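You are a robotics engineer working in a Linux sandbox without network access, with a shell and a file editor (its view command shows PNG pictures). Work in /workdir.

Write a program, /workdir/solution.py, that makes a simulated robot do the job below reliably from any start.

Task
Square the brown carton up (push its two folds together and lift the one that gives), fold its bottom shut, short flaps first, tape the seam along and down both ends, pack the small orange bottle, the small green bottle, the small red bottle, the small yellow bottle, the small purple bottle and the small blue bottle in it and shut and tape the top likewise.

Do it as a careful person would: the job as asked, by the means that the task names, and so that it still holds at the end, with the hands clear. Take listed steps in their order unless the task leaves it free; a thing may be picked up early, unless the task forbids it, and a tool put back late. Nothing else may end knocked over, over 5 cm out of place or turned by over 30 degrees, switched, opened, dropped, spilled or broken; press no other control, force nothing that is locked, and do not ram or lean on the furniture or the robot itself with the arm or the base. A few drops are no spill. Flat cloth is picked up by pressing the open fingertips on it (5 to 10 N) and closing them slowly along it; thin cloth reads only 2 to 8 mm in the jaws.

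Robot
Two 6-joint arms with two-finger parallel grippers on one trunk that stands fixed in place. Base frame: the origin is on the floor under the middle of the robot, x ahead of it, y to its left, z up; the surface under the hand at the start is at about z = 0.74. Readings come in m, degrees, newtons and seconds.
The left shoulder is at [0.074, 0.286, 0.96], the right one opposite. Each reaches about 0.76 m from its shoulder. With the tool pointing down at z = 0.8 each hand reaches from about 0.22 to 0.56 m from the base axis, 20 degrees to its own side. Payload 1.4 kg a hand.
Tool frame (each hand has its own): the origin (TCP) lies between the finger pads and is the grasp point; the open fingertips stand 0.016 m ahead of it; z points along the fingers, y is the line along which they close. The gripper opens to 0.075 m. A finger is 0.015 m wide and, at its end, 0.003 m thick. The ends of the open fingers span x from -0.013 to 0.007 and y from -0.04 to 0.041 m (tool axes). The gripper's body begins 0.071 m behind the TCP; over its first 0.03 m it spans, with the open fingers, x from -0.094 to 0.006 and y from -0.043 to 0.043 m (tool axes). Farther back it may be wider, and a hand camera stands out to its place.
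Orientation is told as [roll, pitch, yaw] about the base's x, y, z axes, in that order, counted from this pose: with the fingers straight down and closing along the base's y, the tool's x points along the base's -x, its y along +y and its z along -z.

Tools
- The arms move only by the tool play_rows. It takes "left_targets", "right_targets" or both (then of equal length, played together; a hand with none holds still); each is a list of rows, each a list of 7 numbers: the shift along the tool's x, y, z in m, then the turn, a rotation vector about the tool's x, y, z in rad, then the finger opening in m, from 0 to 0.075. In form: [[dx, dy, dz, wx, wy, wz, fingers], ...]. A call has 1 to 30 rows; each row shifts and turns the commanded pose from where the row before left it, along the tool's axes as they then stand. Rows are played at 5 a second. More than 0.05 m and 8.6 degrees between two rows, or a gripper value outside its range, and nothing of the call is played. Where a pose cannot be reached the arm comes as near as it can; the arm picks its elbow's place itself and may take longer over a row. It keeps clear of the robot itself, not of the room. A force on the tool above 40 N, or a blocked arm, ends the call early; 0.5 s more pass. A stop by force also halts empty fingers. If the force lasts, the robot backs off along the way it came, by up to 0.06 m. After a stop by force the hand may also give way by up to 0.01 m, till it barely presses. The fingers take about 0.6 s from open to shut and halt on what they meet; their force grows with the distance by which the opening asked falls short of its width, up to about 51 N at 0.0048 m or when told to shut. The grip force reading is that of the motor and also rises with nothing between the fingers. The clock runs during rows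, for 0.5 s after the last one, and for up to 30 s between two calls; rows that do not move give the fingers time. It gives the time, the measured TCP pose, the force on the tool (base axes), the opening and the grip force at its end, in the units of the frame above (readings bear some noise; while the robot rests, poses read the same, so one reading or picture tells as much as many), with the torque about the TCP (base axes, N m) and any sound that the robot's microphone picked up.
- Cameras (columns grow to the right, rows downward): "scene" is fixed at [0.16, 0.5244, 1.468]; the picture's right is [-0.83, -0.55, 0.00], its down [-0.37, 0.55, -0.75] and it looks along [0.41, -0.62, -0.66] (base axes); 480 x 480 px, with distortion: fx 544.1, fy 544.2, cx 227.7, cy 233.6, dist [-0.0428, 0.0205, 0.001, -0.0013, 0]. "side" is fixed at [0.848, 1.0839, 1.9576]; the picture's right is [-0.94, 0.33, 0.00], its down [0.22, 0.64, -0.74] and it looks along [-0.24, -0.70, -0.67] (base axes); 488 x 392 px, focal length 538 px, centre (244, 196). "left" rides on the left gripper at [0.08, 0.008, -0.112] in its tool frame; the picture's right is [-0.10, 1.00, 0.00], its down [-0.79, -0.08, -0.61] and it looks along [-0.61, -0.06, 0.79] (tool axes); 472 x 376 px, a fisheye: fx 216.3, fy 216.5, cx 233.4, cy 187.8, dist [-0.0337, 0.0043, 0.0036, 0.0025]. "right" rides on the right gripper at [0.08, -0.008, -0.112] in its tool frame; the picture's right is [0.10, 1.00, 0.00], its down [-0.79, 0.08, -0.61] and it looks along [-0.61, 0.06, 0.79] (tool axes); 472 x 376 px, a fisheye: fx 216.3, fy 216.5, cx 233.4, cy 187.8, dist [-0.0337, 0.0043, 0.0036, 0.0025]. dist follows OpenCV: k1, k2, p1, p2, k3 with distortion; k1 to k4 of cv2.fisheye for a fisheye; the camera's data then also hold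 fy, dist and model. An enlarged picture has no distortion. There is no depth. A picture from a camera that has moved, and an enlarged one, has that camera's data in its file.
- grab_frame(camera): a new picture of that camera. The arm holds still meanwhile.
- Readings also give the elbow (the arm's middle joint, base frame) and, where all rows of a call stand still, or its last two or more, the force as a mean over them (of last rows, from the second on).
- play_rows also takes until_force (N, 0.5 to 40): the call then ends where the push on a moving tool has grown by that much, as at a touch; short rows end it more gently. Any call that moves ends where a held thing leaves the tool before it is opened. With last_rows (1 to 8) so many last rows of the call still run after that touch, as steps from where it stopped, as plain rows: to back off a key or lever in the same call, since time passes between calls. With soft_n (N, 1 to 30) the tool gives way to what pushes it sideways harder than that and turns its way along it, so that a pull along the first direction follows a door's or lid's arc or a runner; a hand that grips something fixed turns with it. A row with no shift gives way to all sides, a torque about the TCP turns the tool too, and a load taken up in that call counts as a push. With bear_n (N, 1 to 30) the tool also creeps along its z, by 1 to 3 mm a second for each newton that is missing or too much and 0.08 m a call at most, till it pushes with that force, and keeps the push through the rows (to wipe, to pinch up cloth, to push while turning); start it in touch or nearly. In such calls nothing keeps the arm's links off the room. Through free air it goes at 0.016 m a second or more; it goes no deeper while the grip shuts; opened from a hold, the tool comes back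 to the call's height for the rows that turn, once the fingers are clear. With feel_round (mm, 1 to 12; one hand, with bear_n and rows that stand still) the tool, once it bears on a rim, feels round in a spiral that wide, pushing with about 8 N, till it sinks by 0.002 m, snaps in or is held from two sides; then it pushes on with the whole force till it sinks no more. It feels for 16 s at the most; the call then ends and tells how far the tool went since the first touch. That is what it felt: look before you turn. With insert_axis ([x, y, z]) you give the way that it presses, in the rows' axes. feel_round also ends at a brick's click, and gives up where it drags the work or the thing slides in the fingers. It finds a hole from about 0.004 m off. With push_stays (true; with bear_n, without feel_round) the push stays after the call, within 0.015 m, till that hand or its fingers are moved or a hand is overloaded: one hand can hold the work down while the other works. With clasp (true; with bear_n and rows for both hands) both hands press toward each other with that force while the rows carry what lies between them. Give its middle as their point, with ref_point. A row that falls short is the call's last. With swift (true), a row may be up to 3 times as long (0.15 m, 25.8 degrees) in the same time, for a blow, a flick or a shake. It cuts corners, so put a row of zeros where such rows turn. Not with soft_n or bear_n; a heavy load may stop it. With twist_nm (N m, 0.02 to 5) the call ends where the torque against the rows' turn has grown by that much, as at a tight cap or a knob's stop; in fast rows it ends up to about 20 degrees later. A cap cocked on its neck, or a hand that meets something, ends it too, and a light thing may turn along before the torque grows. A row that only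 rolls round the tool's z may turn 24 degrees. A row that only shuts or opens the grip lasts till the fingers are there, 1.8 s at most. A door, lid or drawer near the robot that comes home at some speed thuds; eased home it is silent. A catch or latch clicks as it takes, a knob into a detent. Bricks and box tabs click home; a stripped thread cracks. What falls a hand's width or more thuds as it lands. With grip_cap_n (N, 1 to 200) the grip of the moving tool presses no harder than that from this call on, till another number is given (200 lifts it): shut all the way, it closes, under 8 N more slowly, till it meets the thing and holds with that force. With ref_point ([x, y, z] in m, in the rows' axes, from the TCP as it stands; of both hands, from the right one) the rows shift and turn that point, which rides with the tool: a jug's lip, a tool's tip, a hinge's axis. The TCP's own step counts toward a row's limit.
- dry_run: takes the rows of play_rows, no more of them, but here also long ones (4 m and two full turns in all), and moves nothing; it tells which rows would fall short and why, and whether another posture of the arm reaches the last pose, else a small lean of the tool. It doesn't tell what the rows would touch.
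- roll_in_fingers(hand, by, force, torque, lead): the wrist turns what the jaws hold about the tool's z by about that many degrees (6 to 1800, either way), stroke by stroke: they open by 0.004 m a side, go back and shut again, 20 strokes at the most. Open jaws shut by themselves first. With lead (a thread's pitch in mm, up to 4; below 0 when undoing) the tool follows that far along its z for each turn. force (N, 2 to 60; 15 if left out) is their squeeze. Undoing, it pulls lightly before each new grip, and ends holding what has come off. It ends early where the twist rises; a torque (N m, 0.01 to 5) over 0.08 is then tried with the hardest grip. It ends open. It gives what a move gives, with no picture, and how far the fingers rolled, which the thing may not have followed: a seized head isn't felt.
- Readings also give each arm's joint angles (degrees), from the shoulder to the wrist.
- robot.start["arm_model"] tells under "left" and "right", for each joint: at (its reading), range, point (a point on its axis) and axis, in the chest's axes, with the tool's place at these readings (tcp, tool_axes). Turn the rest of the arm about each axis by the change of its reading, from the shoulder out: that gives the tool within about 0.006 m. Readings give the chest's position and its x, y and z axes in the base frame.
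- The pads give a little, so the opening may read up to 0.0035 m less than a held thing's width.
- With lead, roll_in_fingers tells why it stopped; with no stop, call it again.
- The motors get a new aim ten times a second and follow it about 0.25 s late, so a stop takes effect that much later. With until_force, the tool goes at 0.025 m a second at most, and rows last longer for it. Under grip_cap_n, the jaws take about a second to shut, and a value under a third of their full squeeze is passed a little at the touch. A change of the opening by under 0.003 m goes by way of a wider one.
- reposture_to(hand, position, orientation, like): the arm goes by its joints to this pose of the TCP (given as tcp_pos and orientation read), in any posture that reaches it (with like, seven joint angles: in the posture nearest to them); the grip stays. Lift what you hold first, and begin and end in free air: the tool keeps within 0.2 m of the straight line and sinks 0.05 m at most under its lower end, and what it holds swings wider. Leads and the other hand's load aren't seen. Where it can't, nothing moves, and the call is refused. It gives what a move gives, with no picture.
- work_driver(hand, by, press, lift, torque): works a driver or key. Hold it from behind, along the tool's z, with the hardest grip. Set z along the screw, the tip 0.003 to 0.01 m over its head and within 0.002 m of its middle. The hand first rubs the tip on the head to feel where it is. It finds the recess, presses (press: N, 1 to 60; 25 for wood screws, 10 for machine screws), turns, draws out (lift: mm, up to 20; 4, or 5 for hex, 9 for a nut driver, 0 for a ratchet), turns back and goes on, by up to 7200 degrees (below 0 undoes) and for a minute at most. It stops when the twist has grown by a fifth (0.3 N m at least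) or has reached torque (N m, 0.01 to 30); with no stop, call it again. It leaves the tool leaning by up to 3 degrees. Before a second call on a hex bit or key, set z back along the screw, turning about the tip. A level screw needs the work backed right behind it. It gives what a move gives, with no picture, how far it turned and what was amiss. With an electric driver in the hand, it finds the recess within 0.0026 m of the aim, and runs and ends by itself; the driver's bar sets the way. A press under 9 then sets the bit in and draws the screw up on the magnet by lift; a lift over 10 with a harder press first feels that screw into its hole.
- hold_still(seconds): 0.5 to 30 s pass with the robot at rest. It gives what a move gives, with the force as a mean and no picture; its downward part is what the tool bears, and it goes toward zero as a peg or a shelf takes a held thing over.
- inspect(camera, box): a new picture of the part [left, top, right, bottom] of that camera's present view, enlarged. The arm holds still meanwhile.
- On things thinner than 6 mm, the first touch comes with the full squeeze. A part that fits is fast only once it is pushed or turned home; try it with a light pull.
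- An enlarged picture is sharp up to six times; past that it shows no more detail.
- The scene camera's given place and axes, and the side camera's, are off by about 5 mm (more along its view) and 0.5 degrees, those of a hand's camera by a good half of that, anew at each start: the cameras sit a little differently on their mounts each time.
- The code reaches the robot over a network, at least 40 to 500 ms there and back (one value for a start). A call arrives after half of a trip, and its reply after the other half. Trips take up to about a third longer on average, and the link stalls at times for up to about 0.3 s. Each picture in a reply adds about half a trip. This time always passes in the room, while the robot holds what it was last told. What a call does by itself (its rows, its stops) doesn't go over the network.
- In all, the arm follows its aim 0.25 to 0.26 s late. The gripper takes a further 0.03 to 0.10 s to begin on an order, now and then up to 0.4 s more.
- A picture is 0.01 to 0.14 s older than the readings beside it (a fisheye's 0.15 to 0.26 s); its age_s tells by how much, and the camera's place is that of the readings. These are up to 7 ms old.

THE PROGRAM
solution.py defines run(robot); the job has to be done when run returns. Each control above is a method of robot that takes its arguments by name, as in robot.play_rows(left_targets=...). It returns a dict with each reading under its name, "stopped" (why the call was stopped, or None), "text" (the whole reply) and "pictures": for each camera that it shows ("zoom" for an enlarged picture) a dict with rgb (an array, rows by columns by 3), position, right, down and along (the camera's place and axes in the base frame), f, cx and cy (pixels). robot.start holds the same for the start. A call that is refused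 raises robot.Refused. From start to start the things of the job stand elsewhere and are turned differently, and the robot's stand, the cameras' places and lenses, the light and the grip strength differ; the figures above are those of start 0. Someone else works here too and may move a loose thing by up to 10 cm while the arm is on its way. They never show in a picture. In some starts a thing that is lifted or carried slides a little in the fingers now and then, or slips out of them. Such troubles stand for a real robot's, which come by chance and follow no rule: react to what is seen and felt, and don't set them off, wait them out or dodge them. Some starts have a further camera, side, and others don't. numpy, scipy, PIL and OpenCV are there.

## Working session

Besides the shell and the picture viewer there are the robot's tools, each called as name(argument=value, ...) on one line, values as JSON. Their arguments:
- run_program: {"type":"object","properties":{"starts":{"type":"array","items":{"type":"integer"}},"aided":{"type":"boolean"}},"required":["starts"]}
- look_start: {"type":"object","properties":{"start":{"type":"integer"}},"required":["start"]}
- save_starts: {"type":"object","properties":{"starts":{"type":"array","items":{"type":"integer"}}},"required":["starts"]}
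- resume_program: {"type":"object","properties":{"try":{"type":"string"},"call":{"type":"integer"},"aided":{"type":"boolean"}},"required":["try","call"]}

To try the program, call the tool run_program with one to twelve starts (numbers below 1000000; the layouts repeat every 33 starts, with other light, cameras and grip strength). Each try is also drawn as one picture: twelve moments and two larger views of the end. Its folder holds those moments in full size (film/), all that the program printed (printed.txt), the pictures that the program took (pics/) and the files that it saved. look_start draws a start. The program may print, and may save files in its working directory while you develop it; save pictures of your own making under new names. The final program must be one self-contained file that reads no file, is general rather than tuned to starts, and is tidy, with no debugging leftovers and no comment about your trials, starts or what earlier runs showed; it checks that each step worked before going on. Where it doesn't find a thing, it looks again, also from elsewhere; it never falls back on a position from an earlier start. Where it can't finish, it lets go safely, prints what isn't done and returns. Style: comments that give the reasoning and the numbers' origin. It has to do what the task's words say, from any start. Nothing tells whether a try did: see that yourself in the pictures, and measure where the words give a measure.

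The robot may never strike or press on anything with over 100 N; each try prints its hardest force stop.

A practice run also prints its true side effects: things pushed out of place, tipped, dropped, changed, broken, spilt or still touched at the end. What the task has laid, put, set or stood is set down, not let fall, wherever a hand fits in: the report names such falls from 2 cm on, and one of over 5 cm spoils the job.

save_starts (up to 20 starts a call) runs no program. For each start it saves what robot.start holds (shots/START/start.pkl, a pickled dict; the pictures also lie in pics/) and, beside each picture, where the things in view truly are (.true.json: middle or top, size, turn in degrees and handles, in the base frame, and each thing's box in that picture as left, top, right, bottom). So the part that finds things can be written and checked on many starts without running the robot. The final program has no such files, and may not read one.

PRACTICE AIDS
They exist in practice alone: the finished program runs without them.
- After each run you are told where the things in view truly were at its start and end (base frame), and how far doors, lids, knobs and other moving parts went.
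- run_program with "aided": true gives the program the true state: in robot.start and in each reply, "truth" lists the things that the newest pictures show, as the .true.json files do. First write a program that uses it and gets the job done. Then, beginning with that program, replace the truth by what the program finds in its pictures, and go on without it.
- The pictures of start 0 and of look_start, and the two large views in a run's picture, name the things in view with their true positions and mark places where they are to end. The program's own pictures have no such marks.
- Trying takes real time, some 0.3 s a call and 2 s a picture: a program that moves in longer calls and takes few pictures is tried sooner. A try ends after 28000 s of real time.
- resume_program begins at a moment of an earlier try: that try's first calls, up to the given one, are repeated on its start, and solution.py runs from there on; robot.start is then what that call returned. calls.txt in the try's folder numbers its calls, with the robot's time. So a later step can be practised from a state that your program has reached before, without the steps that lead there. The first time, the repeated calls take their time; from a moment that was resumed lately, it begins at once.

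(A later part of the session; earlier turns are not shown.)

resume_program(try="023_start26", call=56, aided=true)

```text
start 26: the program ran to its end; ended at 179 s after 51 calls; force stops 0; side effects: none; picture: runs/026_start26/film.png
truly, at the start (base frame, m): brown carton middle [0.453, 0.131, 0.742], turned -90.0 degrees; small orange bottle middle [0.37, -0.137, 0.793], turned -54.0 degrees; brown carton inside top [0.397, 0.131, 0.798], turned -90.0 degrees; small green bottle middle [0.567, -0.192, 0.793], turned -57.0 degrees; small red bottle middle [0.482, -0.103, 0.793], turned -4.0 degrees; small yellow bottle middle [0.449, -0.196, 0.793], turned 25.0 degrees; small purple bottle middle [0.359, -0.297, 0.793], turned -174.0 degrees; small blue bottle middle [0.421, -0.268, 0.793], turned 178.0 degrees; brown carton back bottom flap middle [0.363, 0.021, 0.749], turned to 0.0 degrees (shut 90.0, open 0.0); brown carton front bottom flap middle [0.363, 0.131, 0.742], turned to 0.0 degrees (shut 90.0, open 0.0); brown carton left bottom flap middle [0.366, 0.156, 0.748], turned to 0.0 degrees (shut 90.0, open 0.0); brown carton back wall middle [0.454, 0.021, 0.749], turned to 178.0 degrees (shut 90.0, open 0.0); brown carton left wall middle [0.453, 0.156, 0.748], turned to 2.0 degrees (shut 90.0, open 0.0); brown carton back top flap middle [0.545, 0.022, 0.749], turned to 0.0 degrees (shut 90.0, open 0.0); brown carton left top flap middle [0.54, 0.157, 0.748], turned to 0.0 degrees (shut 90.0, open 0.0); brown carton front top flap middle [0.544, 0.131, 0.742], turned to 0.0 degrees (shut 90.0, open 0.0)
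truly, at the end (base frame, m): brown carton middle [0.277, 0.084, 0.858], turned -119.0 degrees; small orange bottle middle [0.37, -0.137, 0.793], turned -54.0 degrees; brown carton inside top [0.327, 0.057, 0.915], turned -119.0 degrees; small green bottle middle [0.567, -0.192, 0.793], turned -57.0 degrees; small red bottle middle [0.483, -0.102, 0.793], turned -4.0 degrees; small yellow bottle middle [0.449, -0.196, 0.793], turned 25.0 degrees; small purple bottle middle [0.359, -0.297, 0.793], turned -174.0 degrees; small blue bottle middle [0.421, -0.268, 0.793], turned 178.0 degrees; brown carton back bottom flap middle [0.382, 0.03, 0.949], turned to -8.1 degrees (shut 90.0, open 0.0); brown carton left bottom flap middle [0.367, 0.129, 0.945], turned to 0.9 degrees (shut 90.0, open 0.0); brown carton back wall middle [0.378, 0.031, 0.858], turned to 89.0 degrees (shut 90.0, open 0.0); brown carton right bottom flap middle [0.301, 0.009, 0.927], turned to 68.7 degrees (shut 90.0, open 0.0); brown carton front bottom flap middle [0.277, 0.084, 0.949], turned to -1.3 degrees (shut 90.0, open 0.0); brown carton left wall middle [0.367, 0.13, 0.858], turned to 91.0 degrees (shut 90.0, open 0.0); brown carton right wall middle [0.289, -0.014, 0.858], turned to 91.0 degrees (shut 90.0, open 0.0); brown carton back top flap middle [0.379, 0.031, 0.768], turned to -0.8 degrees (shut 90.0, open 0.0)
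truly, parts that move: brown carton back bottom flap turns from 90 (shut) to 0 (open) degrees: 0 at the start, -53.2 to 8.7 on the way, -8.1 at the end; brown carton front bottom flap turns from 90 (shut) to 0 (open) degrees: 0 at the start, -2.8 to 1 on the way, -1.3 at the end; brown carton left bottom flap turns from 90 (shut) to 0 (open) degrees: 0 at the start, -1.4 to 1.6 on the way, 0.9 at the end; brown carton back wall turns from 90 (shut) to 0 (open) degrees: 178 at the start, 85.6 to 178 on the way, 89 at the end; brown carton left wall turns from 90 (shut) to 0 (open) degrees: 2 at the start, 2 to 94.4 on the way, 91 at the end; brown carton back top flap turns from 90 (shut) to 0 (open) degrees: 0 at the start, -0.9 to 1.1 on the way, -0.8 at the end; brown carton left top flap turns from 90 (shut) to 0 (open) degrees: 0 at the start, 0 to 1.4 on the way, 1.3 at the end; brown carton front top flap turns from 90 (shut) to 0 (open) degrees: 0 at the start, 0 to 0 on the way, 0 at the end
```

```bash
cd /workdir; cat $(tools/last 1)/out.txt; tools/show 6 3 440
```

```text
g #62 | r e(-4 1 5; 1 2 0) F(-0.3 -0.0 -0.3) w2.6 | C [0.36, 0.111, 0.859] y-122 t89 bB-49 W82 rB-6
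straight #63 | r e(-4 3 8; 2 1 1) F(-0.7 -1.0 6.9) w2.6 | C [0.357, 0.113, 0.859] y-119 t90 bB9 W80 rB-6
off #68 | C [0.364, 0.116, 0.858] y-120 t90 bB-8 W80 rB-6
ready #75 | l e(-2 0 -2; 0 1 1) F(-1.2 0.5 -0.6) w74.9 | r e(18 9 33; 4 -6 -0) F(1.4 -2.8 7.7) w0.0 | C [0.363, 0.116, 0.858] y-121 t90 bB-8 W79 rB20
short1 #76 | l e(-5 -5 -3; -1 2 -0) F(-1.3 1.4 -0.8) w75.0 | r e(17 9 32; 4 -6 -0) F(0.6 -2.4 5.2) w0.0 | C [0.362, 0.121, 0.858] y-121 t90 bB-9 W84 rB34
short1 #77 | l e(-1 -2 -3; 0 1 0) F(-1.1 -0.3 -0.9) w74.9 | r e(9 8 23; 3 -4 0) F(-0.2 1.0 6.9) w0.0 | C [0.34, 0.101, 0.863] y-116 t90 bB-24 W88 rB83
short2 #80 | l e(-12 -4 -13; -1 3 -0) F(-1.1 0.4 1.0) w74.9 | r e(4 7 8; 1 -2 1) F(0.1 0.2 4.8) w0.0 | C [0.325, 0.081, 0.859] y-109 t90 bB-22 W89 rB97
short2 #81 | l e(-11 6 -12; 2 4 1) F(-1.4 -0.2 10.1) w74.9 | r e(-6 -2 -16; -2 2 0) F(2.5 1.3 3.4) w0.0 | C [0.309, 0.062, 0.858] y-100 t90 bB-19 W89 rB121
round #89 | l e(-10 6 -12; 2 3 1) F(-0.8 -0.1 12.3) w74.9 | r e(0 1 3; 0 -0 -0) F(0.4 0.0 -0.7) w0.0 | C [0.309, 0.063, 0.859] y-100 t90 bB-19 W89 rB69
far #90 | l e(-7 4 -11; 2 2 1) F(-2.8 1.2 14.1) w74.9 | r e(-2 -4 -18; -2 2 -1) F(4.5 -0.9 2.0) w0.0 | C [0.304, 0.065, 0.858] y-106 t90 W94 fB-3 rB69
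out #94 | l e(4 -2 -5; 0 -0 1) F(-0.2 0.3 0.2) w74.9 | r e(-18 -13 -38; -7 5 -2) F(1.1 0.8 0.5) w0.0 | C [0.293, 0.073, 0.858] y-112 t90 bB-6 W93 rB69
far90 #95 | l e(-0 1 -6; 1 1 1) F(-0.3 -0.1 -1.1) w74.9 | r e(-14 -19 -46; -8 5 -2) F(-0.2 -0.4 1.3) w0.0 | C [0.285, 0.078, 0.858] y-116 t90 bB-8 W92 rB69
near #100 | l e(16 0 -12; 1 -3 1) F(-1.9 0.8 -0.4) w0.0 | r e(-40 -34 -81; -14 11 -1) F(-1.0 0.2 0.6) w0.0 | C [0.266, 0.08, 0.855] y-118 t86 bB-8 W91 rB69
near #101 | l e(-17 9 -30; 4 5 1) F(0.6 -0.4 1.1) w0.0 | r e(-37 -38 -84; -15 11 -2) F(0.5 -0.4 1.1) w0.0 | C [0.27, 0.082, 0.856] y-118 t88 bB-8 W91 rB69
free #104 | l e(-1 1 -8; 0 1 0) F(-0.5 0.0 -1.7) w0.0 | r e(0 -0 -10; -1 1 0) F(-1.1 0.2 -1.2) w0.0 | C [0.277, 0.084, 0.858] y-119 t90 bB-8 W91 rB69
end #107 | C [0.277, 0.084, 0.858] y-119 t90 bB-8 W91 rB69
```

View /workdir/v/a.png

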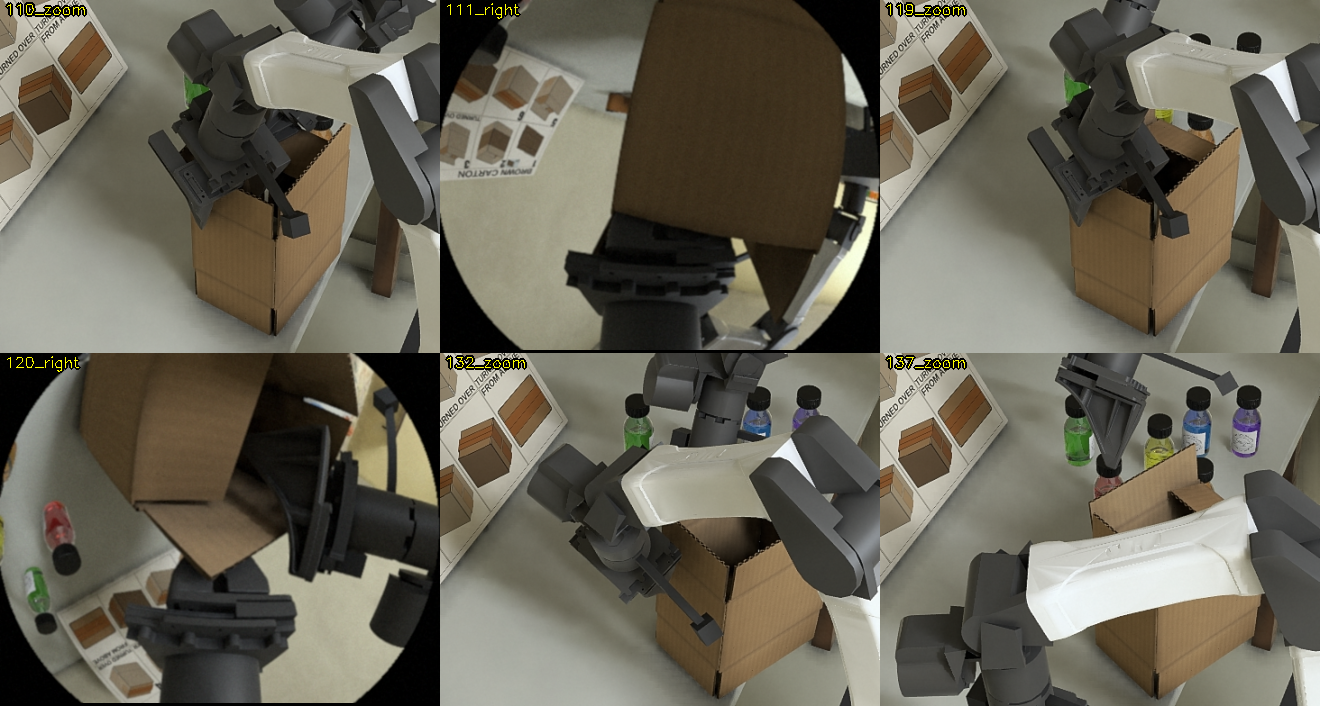

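```bash
cd /workdir && ls src tools runs
```

```text
runs:
003_start3
004_start3
005_start0
005_start1
005_start2
005_start3
005_start4
005_start5
006_start5
007_start104
007_start38
007_start5
007_start71
008_start104
008_start38
008_start5
008_start71
009_start38
009_start5
010_start10
010_start8
011_start104
011_start38
011_start5
011_start71
012_start104
012_start38
012_start5
012_start71
013_start104
013_start38
013_start5
013_start71
014_start104
014_start38
014_start5
014_start71
015_start104
016_start104
017_start26
018_start26
019_start26
020_start26
021_start26
022_start26
023_start26
024_start26
025_start26
026_start26

src:
base.py
dbg.py
e1.py
e10.py
e2.py
e3.py
e4.py
e5.py
e6.py
e7.py
e8.py
e9.py
geo.py

tools:
a.py
an.py
b.py
c.py
cam.py
last
lay.py
mk
mock.py
mont.py
opt.py
ov.py
show
t.py
t2.py
```

```bash
cd /workdir && cat src/base.py src/geo.py src/dbg.py
```

```text
import numpy as np
import cv2
from scipy.spatial.transform import Rotation

TABLE = 0.74
HANDS = ("left", "right")
SIDE = {"left": 1.0, "right": -1.0}
OPEN = 0.075
X, Y, Z = np.eye(3)
DOWN = np.diag([-1.0, 1.0, -1.0])


def vec(*a):
    return np.array(a, float)


def unit(v):
    v = np.asarray(v, float)
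    return v / np.linalg.norm(v)


def rot(axis, deg):
    return Rotation.from_rotvec(unit(axis) * np.radians(deg)).as_matrix()


def pose(p, R=None):
    T = np.eye(4)
    T[:3, 3] = p
    if R is not None:
        T[:3, :3] = R
    return T


def inv(T):
    return pose(-T[:3, :3].T @ T[:3, 3], T[:3, :3].T)


def apply(T, P):
    return np.asarray(P, float) @ T[:3, :3].T + T[:3, 3]


def shifted(T, d):
    return pose(T[:3, 3] + d, T[:3, :3])


def turned(T, point, axis, deg):
    R = rot(axis, deg)
    return pose(point + R @ (T[:3, 3] - point), R @ T[:3, :3])


def axes(z, x=None, y=None):
    z = unit(z)
    if y is None:
        y = unit(np.cross(z, x))
        return np.column_stack([np.cross(y, z), y, z])
    x = unit(np.cross(y, z))
    return np.column_stack([x, np.cross(z, x), z])


def rotvec(R):
    return Rotation.from_matrix(R).as_rotvec()


def blend(A, B, s):
    w = rotvec(A[:3, :3].T @ B[:3, :3])
    return pose((1 - s) * A[:3, 3] + s * B[:3, 3], A[:3, :3] @ Rotation.from_rotvec(s * w).as_matrix())


def gap(A, B):
    return np.linalg.norm(A[:3, 3] - B[:3, 3]), np.degrees(np.linalg.norm(rotvec(A[:3, :3].T @ B[:3, :3])))


def wrap(deg):
    return (deg + 180.0) % 360.0 - 180.0


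def cosd(a):
    return np.cos(np.radians(a))


def sind(a):
    return np.sin(np.radians(a))


def atan2d(a, b):
    return np.degrees(np.arctan2(a, b))


# Arm lengths, from the joint points in robot.start["arm_model"].
UPPER, FORE, WRIST, FORE_BEND = 0.264, 0.2523, 0.074, 13.76
WRIST_TO_TCP = vec(0.044, 0.0, 0.1665)
LIMITS = np.array([[-148, 173], [-88, 118], [16, 175], [-88, 88], [2, 178], [-118, 118]], float)
TIP = vec(-0.003, 0.0, 0.016)


def ik(hand, T):
    s = SIDE[hand]
    R = T[:3, :3]
    w = T[:3, 3] - R @ WRIST_TO_TCP - vec(0.06, 0.3 * s, 0.96)
    az = atan2d(w[1], w[0])
    out, nrm = vec(cosd(az), sind(az), 0), vec(-sind(az), cosd(az), 0)
    z = R[:, 2]
    elev = atan2d(z[2], z @ out)
    if elev > 90:
        elev -= 360
    side = np.degrees(np.arcsin(np.clip(z @ nrm, -1, 1)))
    r, h = w @ out - 0.02 - WRIST * cosd(elev), w[2] - WRIST * sind(elev)
    c = (r * r + h * h - UPPER ** 2 - FORE ** 2) / (2 * UPPER * FORE)
    bend = np.degrees(np.arccos(np.clip(c, -1, 1)))
    up = atan2d(h, r) + atan2d(FORE * sind(bend), UPPER + FORE * cosd(bend))
    j2, j3 = 90 - up, bend + FORE_BEND
    x0 = sind(elev) * out - cosd(elev) * Z
    roll = atan2d(np.cross(x0, R[:, 0]) @ z, x0 @ R[:, 0])
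    return vec(-s * az, j2, j3 - 300 * max(c - 1, 0), 90 - j2 - j3 - elev, 90 + s * side, -s * roll)


def fk(hand, q, points=False):
    s = SIDE[hand]
    az = -s * q[0]
    out, nrm = vec(cosd(az), sind(az), 0), vec(-sind(az), cosd(az), 0)
    def way(e):
        return cosd(e) * out + sind(e) * Z
    elev = 90 - q[1] - q[2] - q[3]
    sh = vec(0.06, 0.3 * s, 0.96) + 0.02 * out
    el = sh + UPPER * way(90 - q[1])
    wr = el + FORE * way(90 + FORE_BEND - q[1] - q[2])
    w = wr + WRIST * way(elev)
    side = s * (q[4] - 90)
    z = cosd(side) * way(elev) + sind(side) * nrm
    x0 = way(elev - 90)
    x = cosd(q[5]) * x0 - s * sind(q[5]) * np.cross(z, x0)
    R = np.column_stack([x, np.cross(z, x), z])
    T = pose(w + R @ WRIST_TO_TCP, R)
    return (T, np.array([sh, el, wr, w])) if points else T


def margin(hand, T):
    q = ik(hand, T)
    return min((q - LIMITS[:, 0]).min(), (LIMITS[:, 1] - q).min())


def body(hand, T, opening=0.0):
    """Balls (centres, radii) that cover the hand and the arm."""
    balls = [(-0.044, 0, z, 0.031) for z in (-0.11, -0.14, -0.17)] + [(0.08, 0.008 * SIDE[hand], -0.112, 0.016)]
    balls += [(x, 0, -0.122, 0.008) for x in (0.02, 0.05)]
    for s in (-1, 1):
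        for x, z, r in ((-0.003, 0.012, 0.004), (-0.005, -0.01, 0.008), (-0.007, -0.04, 0.012), (-0.03, -0.035, 0.011), (-0.06, -0.058, 0.012)):
            balls.append((x, s * (opening / 2 + 0.5 * r), z, r))
        balls += [(x, s * (0.045 - opening / 4), -0.085, 0.016) for x in (-0.01, -0.044, -0.078)]
    balls = np.array(balls)
    shoulder, elbow, wrist, centre = fk(hand, ik(hand, T), True)[1]
    across = unit(np.cross(shoulder - vec(0.06, 0.3 * SIDE[hand], 0.96), Z))
    knee = elbow + 0.06 * rot(across, 90 - FORE_BEND) @ unit(wrist - elbow)
    motor = centre + 0.066 * np.cross(across, unit(centre - wrist))
    arm = np.vstack([np.linspace(wrist, motor, 3)[1:], np.linspace(wrist, knee, 6), np.linspace(elbow, shoulder, 5)[:3]])
    return np.vstack([apply(T, balls[:, :3]), arm]), np.r_[balls[:, 3], np.full(len(arm), 0.036)]


def tool(back, left, yaw):
    """The tool's axes when it is turned by yaw and its wrist then leans back (to the robot) and to the left."""
    return Rotation.from_rotvec(np.radians([-left, -back, 0])).as_matrix() @ rot(Z, yaw) @ DOWN


# The table, and the plate that the arms stand on.
FIXED = [(pose(vec(0.7, 0, TABLE - 0.1)), vec(0.5, 1, 0.1)), (pose(vec(0, 0, 0.88)), vec(0.145, 0.45, 0.03))]


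def room(balls, solids):
    """The least distance between balls and boxes (pose, half sizes)."""
    least = 1.0
    for T, half in solids:
        d = np.abs(apply(inv(T), balls[0])) - half
        least = min(least, (np.linalg.norm(np.maximum(d, 0), axis=1) + np.minimum(d.max(1), 0) - balls[1]).min())
    return least


def apart(a, b):
    return (np.linalg.norm(a[0][:, None] - b[0], axis=2) - a[1][:, None] - b[1]).min()


def at(p, R, ref=TIP):
    """The tool pose that has the tool's point ref at p."""
    return pose(np.asarray(p, float) - R @ ref, R)


def project(cam, P):
    d = np.asarray(P, float) - cam["position"]
    x, y, z = d @ cam["right"], d @ cam["down"], d @ cam["along"]
    if cam.get("model") == "fisheye":
        r = np.maximum(np.hypot(x, y), 1e-9)
        t, k = np.arctan2(r, z), cam["dist"]
        s = t * (1 + k[0] * t ** 2 + k[1] * t ** 4 + k[2] * t ** 6 + k[3] * t ** 8) / r
        a, b = x * s, y * s
    else:
        z = np.maximum(z, 1e-3)
        a, b = x / z, y / z
        if cam.get("model") == "radial":
            k1, k2, p1, p2, k3 = cam["dist"]
            r2 = a * a + b * b
            s = 1 + k1 * r2 + k2 * r2 ** 2 + k3 * r2 ** 3
            a, b = a * s + 2 * p1 * a * b + p2 * (r2 + 2 * a * a), b * s + p1 * (r2 + 2 * b * b) + 2 * p2 * a * b
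    return np.stack([cam["f"] * a + cam["cx"], cam.get("fy", cam["f"]) * b + cam["cy"]], -1)


# Joint stiffness (N m / rad) and the lag that friction causes (degrees), from command against reading.
STIFF = vec(80, 80, 80, 10, 10, 10)
LAG = vec(0.35, 1.1, 1.0, 0.95, 1.05, 0.9)
CREEP = vec(6, 10, 8, 3, 4, 2.5)
SAG = vec(0, 0, -0.2, 0, 0, 0)
NONE = np.zeros(3)


def jacobian(hand, q, ref=TIP):
    T, (shoulder, elbow, wrist, centre) = fk(hand, q, True)
    s, p = SIDE[hand], apply(T, ref)
    across = vec(sind(s * q[0]), cosd(q[0]), 0)
    turns = np.array([-s * Z, across, across, across, s * np.cross(unit(centre - wrist), across), -s * T[:3, 2]])
    return np.cross(turns, p - np.array([vec(0.06, 0.3 * s, 0), shoulder, elbow, wrist, centre, centre])).T


class Trouble(Exception):
    """A step did not work."""


class Arms:
    def __init__(self, robot):
        self.robot = robot
        self.last = robot.start if "left_tcp_pos" in robot.start else robot.hold_still(seconds=0.5)
        self.cmd, self.goal, self.push, self.lead = {}, {}, {}, {}
        self.grip = {h: OPEN if self.width(h) > 0.07 else 0.0 for h in HANDS}
        self.solids = []
        self.load = {h: (0.0, NONE) for h in HANDS}
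        for h in HANDS:
            self.rebase(h)

    def rebase(self, hand):
        self.cmd[hand] = self.goal[hand] = self.read(hand)
        self.push[hand], self.lead[hand] = NONE, np.zeros(6)

    def read(self, hand):
        R = Rotation.from_euler("xyz", self.last[hand + "_orientation"], degrees=True).as_matrix() @ DOWN
        return pose(self.last[hand + "_tcp_pos"], R)

    def tip(self, hand, ref=TIP):
        return apply(self.read(hand), ref)

    def width(self, hand):
        return self.last[hand + "_grip_width"]

    def force(self, hand):
        return np.array(self.last.get(hand + "_mean force", self.last[hand + "_ft_force"]))

    def command(self, hand, T, push):
        q = ik(hand, T)
        step = q - ik(hand, self.goal[hand])
        if np.abs(step).max() > 1e-6:
            self.lead[hand] = np.clip(step / 0.2 * CREEP, -LAG, LAG)
        self.goal[hand], self.push[hand] = T, push
        weight, middle = self.load[hand]
        torque = jacobian(hand, q).T @ push + jacobian(hand, q, middle)[2] * weight
        aim = q + self.lead[hand] + SAG + np.degrees(torque / STIFF)
        return fk(hand, np.clip(aim, *LIMITS.T))

    def play(self, paths, **options):
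        """paths: {hand: [(pose, opening, push), ...]}, one entry a row."""
        rows = {h: [] for h in paths}
        for h, p in paths.items():  # DBG
            T = min((r[0] for r in p), key=lambda T: margin(h, T))  # DBG
            if margin(h, T) < -1: print("   limit", h, ik(h, T).round())  # DBG
        for i in range(max(len(p) for p in paths.values())):
            aims = {}
            for h, path in paths.items():
                T, self.grip[h], push = path[min(i, len(path) - 1)]
                aims[h] = self.command(h, T, push)
            parts = 1 + int(max((gap(self.cmd[h], aims[h]) / vec(0.049, 8.5)).max() for h in paths))
            for h in paths:
                for T in [blend(self.cmd[h], aims[h], (k + 1) / parts) for k in range(parts)]:
                    D = inv(self.cmd[h]) @ T
                    rows[h].append([float(a) for a in (*D[:3, 3], *rotvec(D[:3, :3]), self.grip[h])])
                    self.cmd[h] = T
        for first in range(0, len(rows[h]), 30):
            self.last = self.robot.play_rows(**{h + "_targets": r[first:first + 30] for h, r in rows.items()}, **options)
            if self.last["stopped"] or "out of reach" in self.last["text"]:
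                print("!!", self.last["time_s"], str(self.last["stopped"])[:95], [l[:6] + l[50:] for l in self.last["text"].split("\n") if "reach" in l])  # DBG
                for h in paths:
                    self.rebase(h)
                raise Trouble("an arm was stopped")

    def path(self, hand, goals=None, grip=None, push=NONE, speed=0.15, spin=40.0, ref=TIP):
        T, poses, F = self.goal[hand], [], pose(ref)
        for G in [T] if goals is None else [goals] if isinstance(goals, np.ndarray) else goals:
            d, a = gap(T, G)
            n = 1 + int(max(d / (0.2 * speed), a / (0.2 * spin), 0 if poses else np.linalg.norm(push - self.push[hand]) / 3))
            poses += [blend(T @ F, G @ F, (i + 1) / n) @ inv(F) for i in range(n)]
            T = G
        pushes = np.linspace(self.push[hand], push, len(poses) + 1)[1:]
        return [(T, self.grip[hand] if grip is None else grip, f) for T, f in zip(poses, pushes)]

    def swing(self, hand, G, grip=None):
        a, b = ik(hand, self.goal[hand]), ik(hand, G)
        n = 1 + int(max((gap(self.goal[hand], G) / vec(0.035, 7)).max(), np.abs(a - b).max() / 7))
        return [(fk(hand, q), self.grip[hand] if grip is None else grip, NONE) for q in np.linspace(a, b, n + 1)[1:]]

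    def travel(self, hand, G, grip=None):
        """Goes to G through free air, by the shortest of a few detours that keeps clear of the things and the other arm."""
        other = HANDS[hand == "left"]
        arm, S = body(other, self.cmd[other], self.grip[other]), self.goal[hand]
        opening = self.grip[hand] if grip is None else grip

        def free(T):
            balls = body(hand, T, opening)
            return min(room(balls, self.solids + FIXED), apart(balls, arm) - 0.005, margin(hand, T) / 200)

        def leg(P, Q):
            a, b = ik(hand, P), ik(hand, Q)
            n = 1 + int(max((gap(P, Q) / vec(0.03, 7)).max(), np.abs(a - b).max() / 7))
            return [fk(hand, q) for q in np.linspace(a, b, n + 1)[1:]]

        def detours(T):
            home = unit(vec(0.2, 0.3 * SIDE[hand], T[2, 3]) - T[:3, 3])
            ways = (NONE, -0.05 * T[:3, 2], 0.06 * Z, -0.1 * T[:3, 2], 0.12 * Z + 0.03 * home, 0.06 * Z + 0.1 * home, 0.18 * Z + 0.12 * home)
            return [shifted(T, d) for d in ways if margin(hand, shifted(T, d)) > 2 or d is NONE]

        def length(P, Q):
            return gap(S, P)[0] + gap(P, Q)[0] + gap(Q, G)[0]

        # Close to the two ends no more room is asked for than they have themselves.
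        ends, best = [(T, free(T) - 0.004) for T in (S, G)], None
        for P, Q in sorted(((P, Q) for P in detours(S) for Q in detours(G)), key=lambda via: length(*via)):
            way = [T for a, b in ((S, P), (P, Q), (Q, G)) if gap(a, b)[0] > 0 or b is Q for T in leg(a, b)]
            lack = max(min(0.02, *(f + 0.3 * gap(T, E)[0] for E, f in ends)) - free(T) for T in way)
            if best is None or lack < best[0] - 0.002:
                best = lack, way
            if lack <= 0:
                break
        if best[0] > 0.002: print("   tight travel", hand, round(best[0] * 1000), [round(f * 1000) for _, f in ends])  # DBG
        return self.play({hand: [(T, opening, NONE) for T in best[1]]})

    def move(self, hand, goals=None, **how):
        return self.play({hand: self.path(hand, goals, **how)})

    def both(self, left, right, pushes=(NONE, NONE), grips=(None, None), **how):
        return self.play({h: self.path(h, G, g, f, **how) for h, G, g, f in zip(HANDS, (left, right), grips, pushes)})

    def fingers(self, hand, opening, **options):
        return self.play({hand: [(self.goal[hand], opening, self.push[hand])]}, **options)

    def settle(self, *hands, within=0.002):
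        for _ in range(3):
            off = [h for h in hands if gap(self.read(h), self.goal[h])[0] > within]
            if not off:
                return
            for h in off:
                e, lead = ik(h, self.goal[h]) - ik(h, self.read(h)), self.lead[h]
                wanted = np.sign(e) * np.clip(np.sign(e) * (lead + e), 0.8 * LAG, 2.2 * LAG)
                self.lead[h] = np.where(np.abs(e) > 0.15 * vec(1, 1, 1, 2, 2, 4), wanted, 0.7 * lead)
            self.play({h: [(self.goal[h], self.grip[h], self.push[h])] for h in off})

def lying(F,a,back=0):
    S=[]; e=vec(cosd(a),0,sind(a)); A=vec(-.08,0,.0035); B=vec(.08,0,.0035); R=rot(Y,-a)
    S.append((F@pose(vec(0,0,.002)),vec(.08,.118,.002)))
    for p,s in ((A,1),(B,-1)): S.append((F@pose(p+.055*e+s*.002*R[:,2],R),vec(.055,.114,.002)))
    m=vec(0,0,.0055)+.11*e
    S.append((F@pose(m+.0275*Y),vec(.08,.0905,.002)))
    R=rot(X,-back); S.append((F@pose(m-.063*Y-.0275*R[:,1],R),vec(.0765,.0275,.002)))
    return S
def standing(K,short=(0,0),long=(0,0)):
    """K: origin mid of the top rim, x along the seam"""
    S=[(K@pose(vec(0,0,-.1)),vec(.0835,.0585,.097))]
    for s,a in zip((-1,1),short): R=rot(Y,-s*a); S.append((K@pose(vec(s*.08,0,-.004)+R@vec(s*.002,0,.0275),R),vec(.002,.0515,.0275)))
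    for s,a in zip((-1,1),long): R=rot(X,s*a); S.append((K@pose(vec(0,s*.055,0)+R@vec(0,s*.002,.0275),R),vec(.0765,.002,.0275)))
    return S


# ---- practice helpers ----
import pickle, time
np.set_printoptions(precision=4, suppress=True, linewidth=200)
TRUTH = {}
def truth(r):
    for t in r.get('truth', []): TRUTH[t['name']] = t
    return {t['name']: t for t in r.get('truth', [])}
def zoom(robot, cam, P, half=0.15):
    c = robot.start['pictures'].get(cam) if cam in ('scene', 'side') else None
    if c is None:
        c = CAMS.get(cam) if cam in ('scene', 'side') else None
    if c is None:
        c = CAMS[cam] = robot.grab_frame(camera=cam)['pictures'][cam]
    q = project(c, P); h = c['f'] * half / np.linalg.norm(np.asarray(P) - c['position'])
    H, W = c['rgb'].shape[:2]
    q = np.clip(q, h, [W - h, H - h])
    r = robot.inspect(camera=cam, box=[int(max(q[0] - h, 0)), int(max(q[1] - h, 0)), int(min(q[0] + h, W)), int(min(q[1] + h, H))])
    return r
CAMS = {}
def state(A, tag='', hands=HANDS, r=None):
    t = TRUTH
    s = '%s #%d' % (tag, A.robot.n)
    for h in hands:
        e = (A.read(h)[:3, 3] - A.goal[h][:3, 3]) * 1000
        w = np.degrees(rotvec(A.read(h)[:3, :3] @ A.goal[h][:3, :3].T))
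        s += ' | %s e(%.0f %.0f %.0f; %.0f %.0f %.0f) F(%.1f %.1f %.1f) w%.1f' % (h[0], *e, *w, *A.force(h), A.width(h) * 1000)
    c = truth(A.last).get('brown carton')
    if c: s += ' | C %s y%.0f t%.0f' % (c['centre'], c.get('yaw', 999), c.get('tilt', 999))
    for n, v in sorted(truth(A.last).items()):
        if 'wall' in n and ' W' not in s: s += ' W%.0f' % (180 - v['now'] if 'back' in n else v['now'])
        if 'flap' in n and abs(v['now']) > 2: s += ' %s%.0f' % (''.join(w[0] for w in n.split()[2:]).replace('bf', 'B').replace('tf', 'T'), v['now'])
    g = t.get('blue tape gun')
    if g and abs(g['centre'][2] - 0.769) > 0.001: s += ' | G %s y%.0f t%.0f' % (g['centre'], g['yaw'], g['tilt'])
    for l in A.last['text'].split('\n'):
        if not l.startswith(('left_', 'right_', 'chest', 'time_s', 'stop', 'left hand out', 'right hand out')) and 'joints allow' not in l: s += '\n      > ' + l
    print(s)
import os
RUNNO = int(os.path.basename(os.getcwd()).split('_')[0]) if '/runs/' in os.getcwd() else 0
STARTNO = int(os.getcwd().split('start')[-1].split('_')[0]) if RUNNO else 0
VAR = STARTNO // 33 % 4
class Logged:
    def __init__(s, robot):
        s.r = robot; s.start = robot.start; s.Refused = robot.Refused; s.f = open('log.pkl', 'wb'); s.A = None; s.n = 0
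    def __getattr__(s, name):
        def call(**k):
            r = getattr(s.r, name)(**k); s.n += 1
            truth(r)
            pickle.dump(dict(name=name, args=k, n=s.n, wall=time.time(), reply={a: b for a, b in r.items() if a != 'pictures'}, arms=s.A and {k: v for k, v in vars(s.A).items() if k not in ('robot', 'last')}, truth=TRUTH), s.f); s.f.flush()
            return r
        return call
def begin(robot, resume=None):
    import json, glob
    for f in glob.glob('/workdir/shots/%d/pics/*.true.json' % (STARTNO % 33)): truth({'truth': json.load(open(f))['things']})
    if STARTNO % 33 == 5: TRUTH['blue tape gun'] = dict(centre=[0.537, 0.359, 0.769], yaw=13, tilt=0)
    robot = Logged(robot); truth(robot.start); robot.A = Arms(robot)
    if resume:
        f = open(glob.glob('/workdir/runs/%03d_*/log.pkl' % resume[0])[0] if isinstance(resume[0], int) else '/workdir/runs/%s/log.pkl' % resume[0], 'rb')
        while True:
            l = pickle.load(f)
            if l['n'] == resume[1]: break
        vars(robot.A).update(l['arms']); TRUTH.update(l['truth']); robot.n = resume[1]
    return robot, robot.A
import sys, builtins
_out = open('out.txt', 'w') if RUNNO else sys.stdout
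def print(*a, **k): builtins.print(*a, **k, file=_out, flush=True)
MOCK = False
```

```bash
cd /workdir && cat src/e9.py
```

```text
def frame():
    c = TRUTH['brown carton']; return pose(vec(*c['centre'][:2], TABLE), rot(Z, c['yaw']))
def rim():
    c = TRUTH['brown carton']; R = rot(Z, c['yaw']); return pose(c['centre'] + R @ vec(0, 0.0568, 0.063), R)
def onflap(K, n, a, along, rho=.04):
    n = vec(*n); h = .08 * n - .004 * Z if n[0] else .055 * n
    return apply(K, h + rho * (Z * cosd(a) - n * sind(a)) + .005 * (n * cosd(a) + Z * sind(a)) + along * (Y if n[0] else X))
def flapforce(K, n, a):
    n = vec(*n); return -(3.5 if n[0] else 5.5) * np.clip(a / 15, 0, 1) * K[:3, :3] @ (n * cosd(a) + Z * sind(a))
def stand(robot, A):
    F = frame(); u, v = F[:3, 0], F[:3, 1]
    H = lambda b: at(vec(.082 + .027 * sind(b), -.059 - .027 * cosd(b), .075), rot(Z, b) @ rot(X, 65) @ axes(-Z, x=-Y))
    A.solids = lying(F, 90, 53); A.travel('left', at(vec(0.3, 0.42, 0.95), DOWN))
    R = tool(20, -20, 45); D = lambda a: at(apply(F, vec(0.02, -0.063 - 0.04 * cosd(a) + 0.004 * sind(a), 0.116 + 0.04 * sind(a) + 0.004 * cosd(a))), R)
    A.travel('right', shifted(D(70), 0.02 * Z), 0)
    A.play({'right': [(D(a), 0, -4 * np.clip((50 - a) / 25, 0, 1) * Z) for a in range(64, -22, -7)]}); state(A, 'flat', ['right'])
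    A.move('right', D(30)); state(A, 'flat', [])
    A.solids = lying(F, 90, 0); F = frame()
    A.travel('right', shifted(F @ H(10), -0.05 * v + 0.02 * Z), 0.06)
    A.move('right', F @ H(10), speed=0.08); A.settle('right'); A.fingers('right', 0); state(A, 'grip', ['right'])
    M0 = F @ pose(0.0585 * Z); hold = inv(M0) @ F @ H(10)
    rows = []
    for s in np.linspace(0, 1, 10):
        a = 88 * s
        rows.append(pose(vec(*(M0[:2, 3] * (1 - s) + s * vec(0.40, 0.09)), TABLE + 0.012 + 0.0585 * cosd(a) + 0.118 * sind(a)), rot(Z, atan2d(u[1], u[0]) * (1 - s) - 130 * s) @ rot(X, -a)) @ hold)
    A.move('right', rows); state(A, 'up', ['right'])
    A.move('right', shifted(rows[-1], -0.012 * Z), speed=0.04); state(A, 'down', ['right'])
    A.fingers('right', 0.05); A.move('right', A.goal['right'] @ pose(-0.06 * Z)); A.move('right', at(vec(0.35, -0.1, 0.97), tool(40, -40, 45)))
    zoom(robot, 'side', vec(0.42, 0.09, 0.85), 0.2); A.fingers('right', 0); state(A, 'stood', [])
def shut(robot, A, K):
    u, v = K[:3, 0], K[:3, 1]; W = K[:3, :3] @ rot(Z, 130)
    RL = K[:3, :3] @ rot(X, 28) @ axes(-Z, x=-Y); R1 = W @ tool(42, -48, 55); R2 = W @ tool(19, -46, -10)
    L = lambda a, rho=0.042: at(onflap(K, -X, a, -0.004, rho) + 0.04 * u - 0.002 * u * sind(a), RL)
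    R = lambda a: at(onflap(K, X, a, 0.028, 0.034), R1)
    A.solids = standing(K)
    A.travel('left', shifted(L(0, 0.02), -0.012 * u + 0.055 * Z), OPEN); A.travel('right', shifted(R(0), 0.02 * u), 0)
    A.move('left', shifted(L(0, 0.02), -0.012 * u)); A.both(L(0, 0.02), shifted(R(0), 0.003 * u)); A.settle(*HANDS); state(A, 'ready')
    for aa in (np.arange(0, 45, 5), np.arange(45, 96, 5)):
        A.play({'left': [(L(0, 0.02), OPEN, -(flapforce(K, X, a) @ u) * u * 0.7) for a in aa], 'right': [(R(a), 0, flapforce(K, X, a)) for a in aa]}); state(A, 'short1')
    A.move('left', [shifted(L(0, 0.025), -0.008 * u), shifted(L(0), -0.008 * u)]); A.settle('left')
    for aa in (np.arange(0, 45, 5), np.arange(45, 96, 5)):
        A.play({'left': [(L(a), OPEN, flapforce(K, -X, a)) for a in aa], 'right': [(R(95), 0, -5 * Z - (flapforce(K, -X, a) @ u) * u * 0.5) for a in aa]}); state(A, 'short2')
    zoom(robot, 'side', K[:3, 3], 0.2); robot.grab_frame(camera='right')
    B = lambda a: at(onflap(K, Y, a, 0.036), R2)
    A.both(None, [shifted(R(95), 0.02 * Z), at(apply(K, vec(0.11, 0.03, 0.04)), R1)], (-7 * Z, NONE))
    A.solids = standing(K, (90, 90)); A.travel('right', shifted(B(0), 0.015 * v)); A.settle('right'); state(A, 'round')
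    aa = np.arange(0, 46, 5)
    A.play({'left': [(L(95), OPEN, -7 * Z - flapforce(K, Y, a) @ v * v * 0.5) for a in aa], 'right': [(B(a), 0, flapforce(K, Y, a)) for a in aa]}); state(A, 'far')
    zoom(robot, 'side', K[:3, 3], 0.2); robot.grab_frame(camera='right')
    A.move('right', push=-8 * Z - 2 * v); A.move('left', L(95) @ pose(-0.09 * Z), speed=0.08); state(A, 'out')
    A.play({'right': [(B(a), 0, -7 * Z) for a in range(50, 96, 8)]}); state(A, 'far90')
    N = lambda a: at(onflap(K, -Y, a, -0.025), K[:3, :3] @ rot(Y, -25) @ rot(X, 30) @ axes(-Z, x=-Y))
    A.solids = standing(K, (90, 90), (0, 90)); A.travel('left', shifted(N(0), -0.015 * v), 0); A.settle('left')
    for aa in (np.arange(0, 45, 5), np.arange(45, 96, 5)):
        A.play({'left': [(N(a), 0, flapforce(K, -Y, a)) for a in aa], 'right': [(B(92), 0, -14 * Z - (flapforce(K, -Y, a) @ v) * v * 0.5) for a in aa]}); state(A, 'near')
    zoom(robot, 'side', K[:3, 3], 0.2); robot.hold_still(seconds=5)
    A.both([N(70), N(45), shifted(N(30), 0.03 * Z)], [B(70), B(45), shifted(B(30), 0.03 * Z)], speed=0.05); state(A, 'free')
    A.travel('left', at(vec(0.3, 0.42, 0.95), DOWN)); zoom(robot, 'side', K[:3, 3], 0.2); A.fingers('left', OPEN); state(A, 'end', [])
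def straighten(robot, A, K):
    H = lambda a, rho=0.028: K @ pose(vec(0.035, 0.055, 0), rot(X, a)) @ at(vec(0, 0.002, rho), rot(Y, 42) @ axes(-Z, x=X))
    A.solids = standing(K, (0, 0), (0, -53)); A.travel('right', H(-45) @ pose(-0.05 * Z), 0.06)
    A.move('right', H(-45), speed=0.08); A.settle('right'); A.fingers('right', 0); state(A, 'g', ['right'])
    A.move('right', [H(a) for a in range(-38, 16, 7)], push=-3 * Z); state(A, 'straight', ['right'])
    A.move('right', H(0)); A.fingers('right', 0.05); A.move('right', H(0) @ pose(-0.06 * Z)); robot.grab_frame(camera='side'); A.fingers('right', 0); state(A, 'off', [])
def run(robot):
    robot, A = begin(robot, (23, 56))
    try:
        straighten(robot, A, rim())
        shut(robot, A, rim())
    except Trouble: zoom(robot, 'side', vec(0.42, 0.09, 0.9), 0.2)
```

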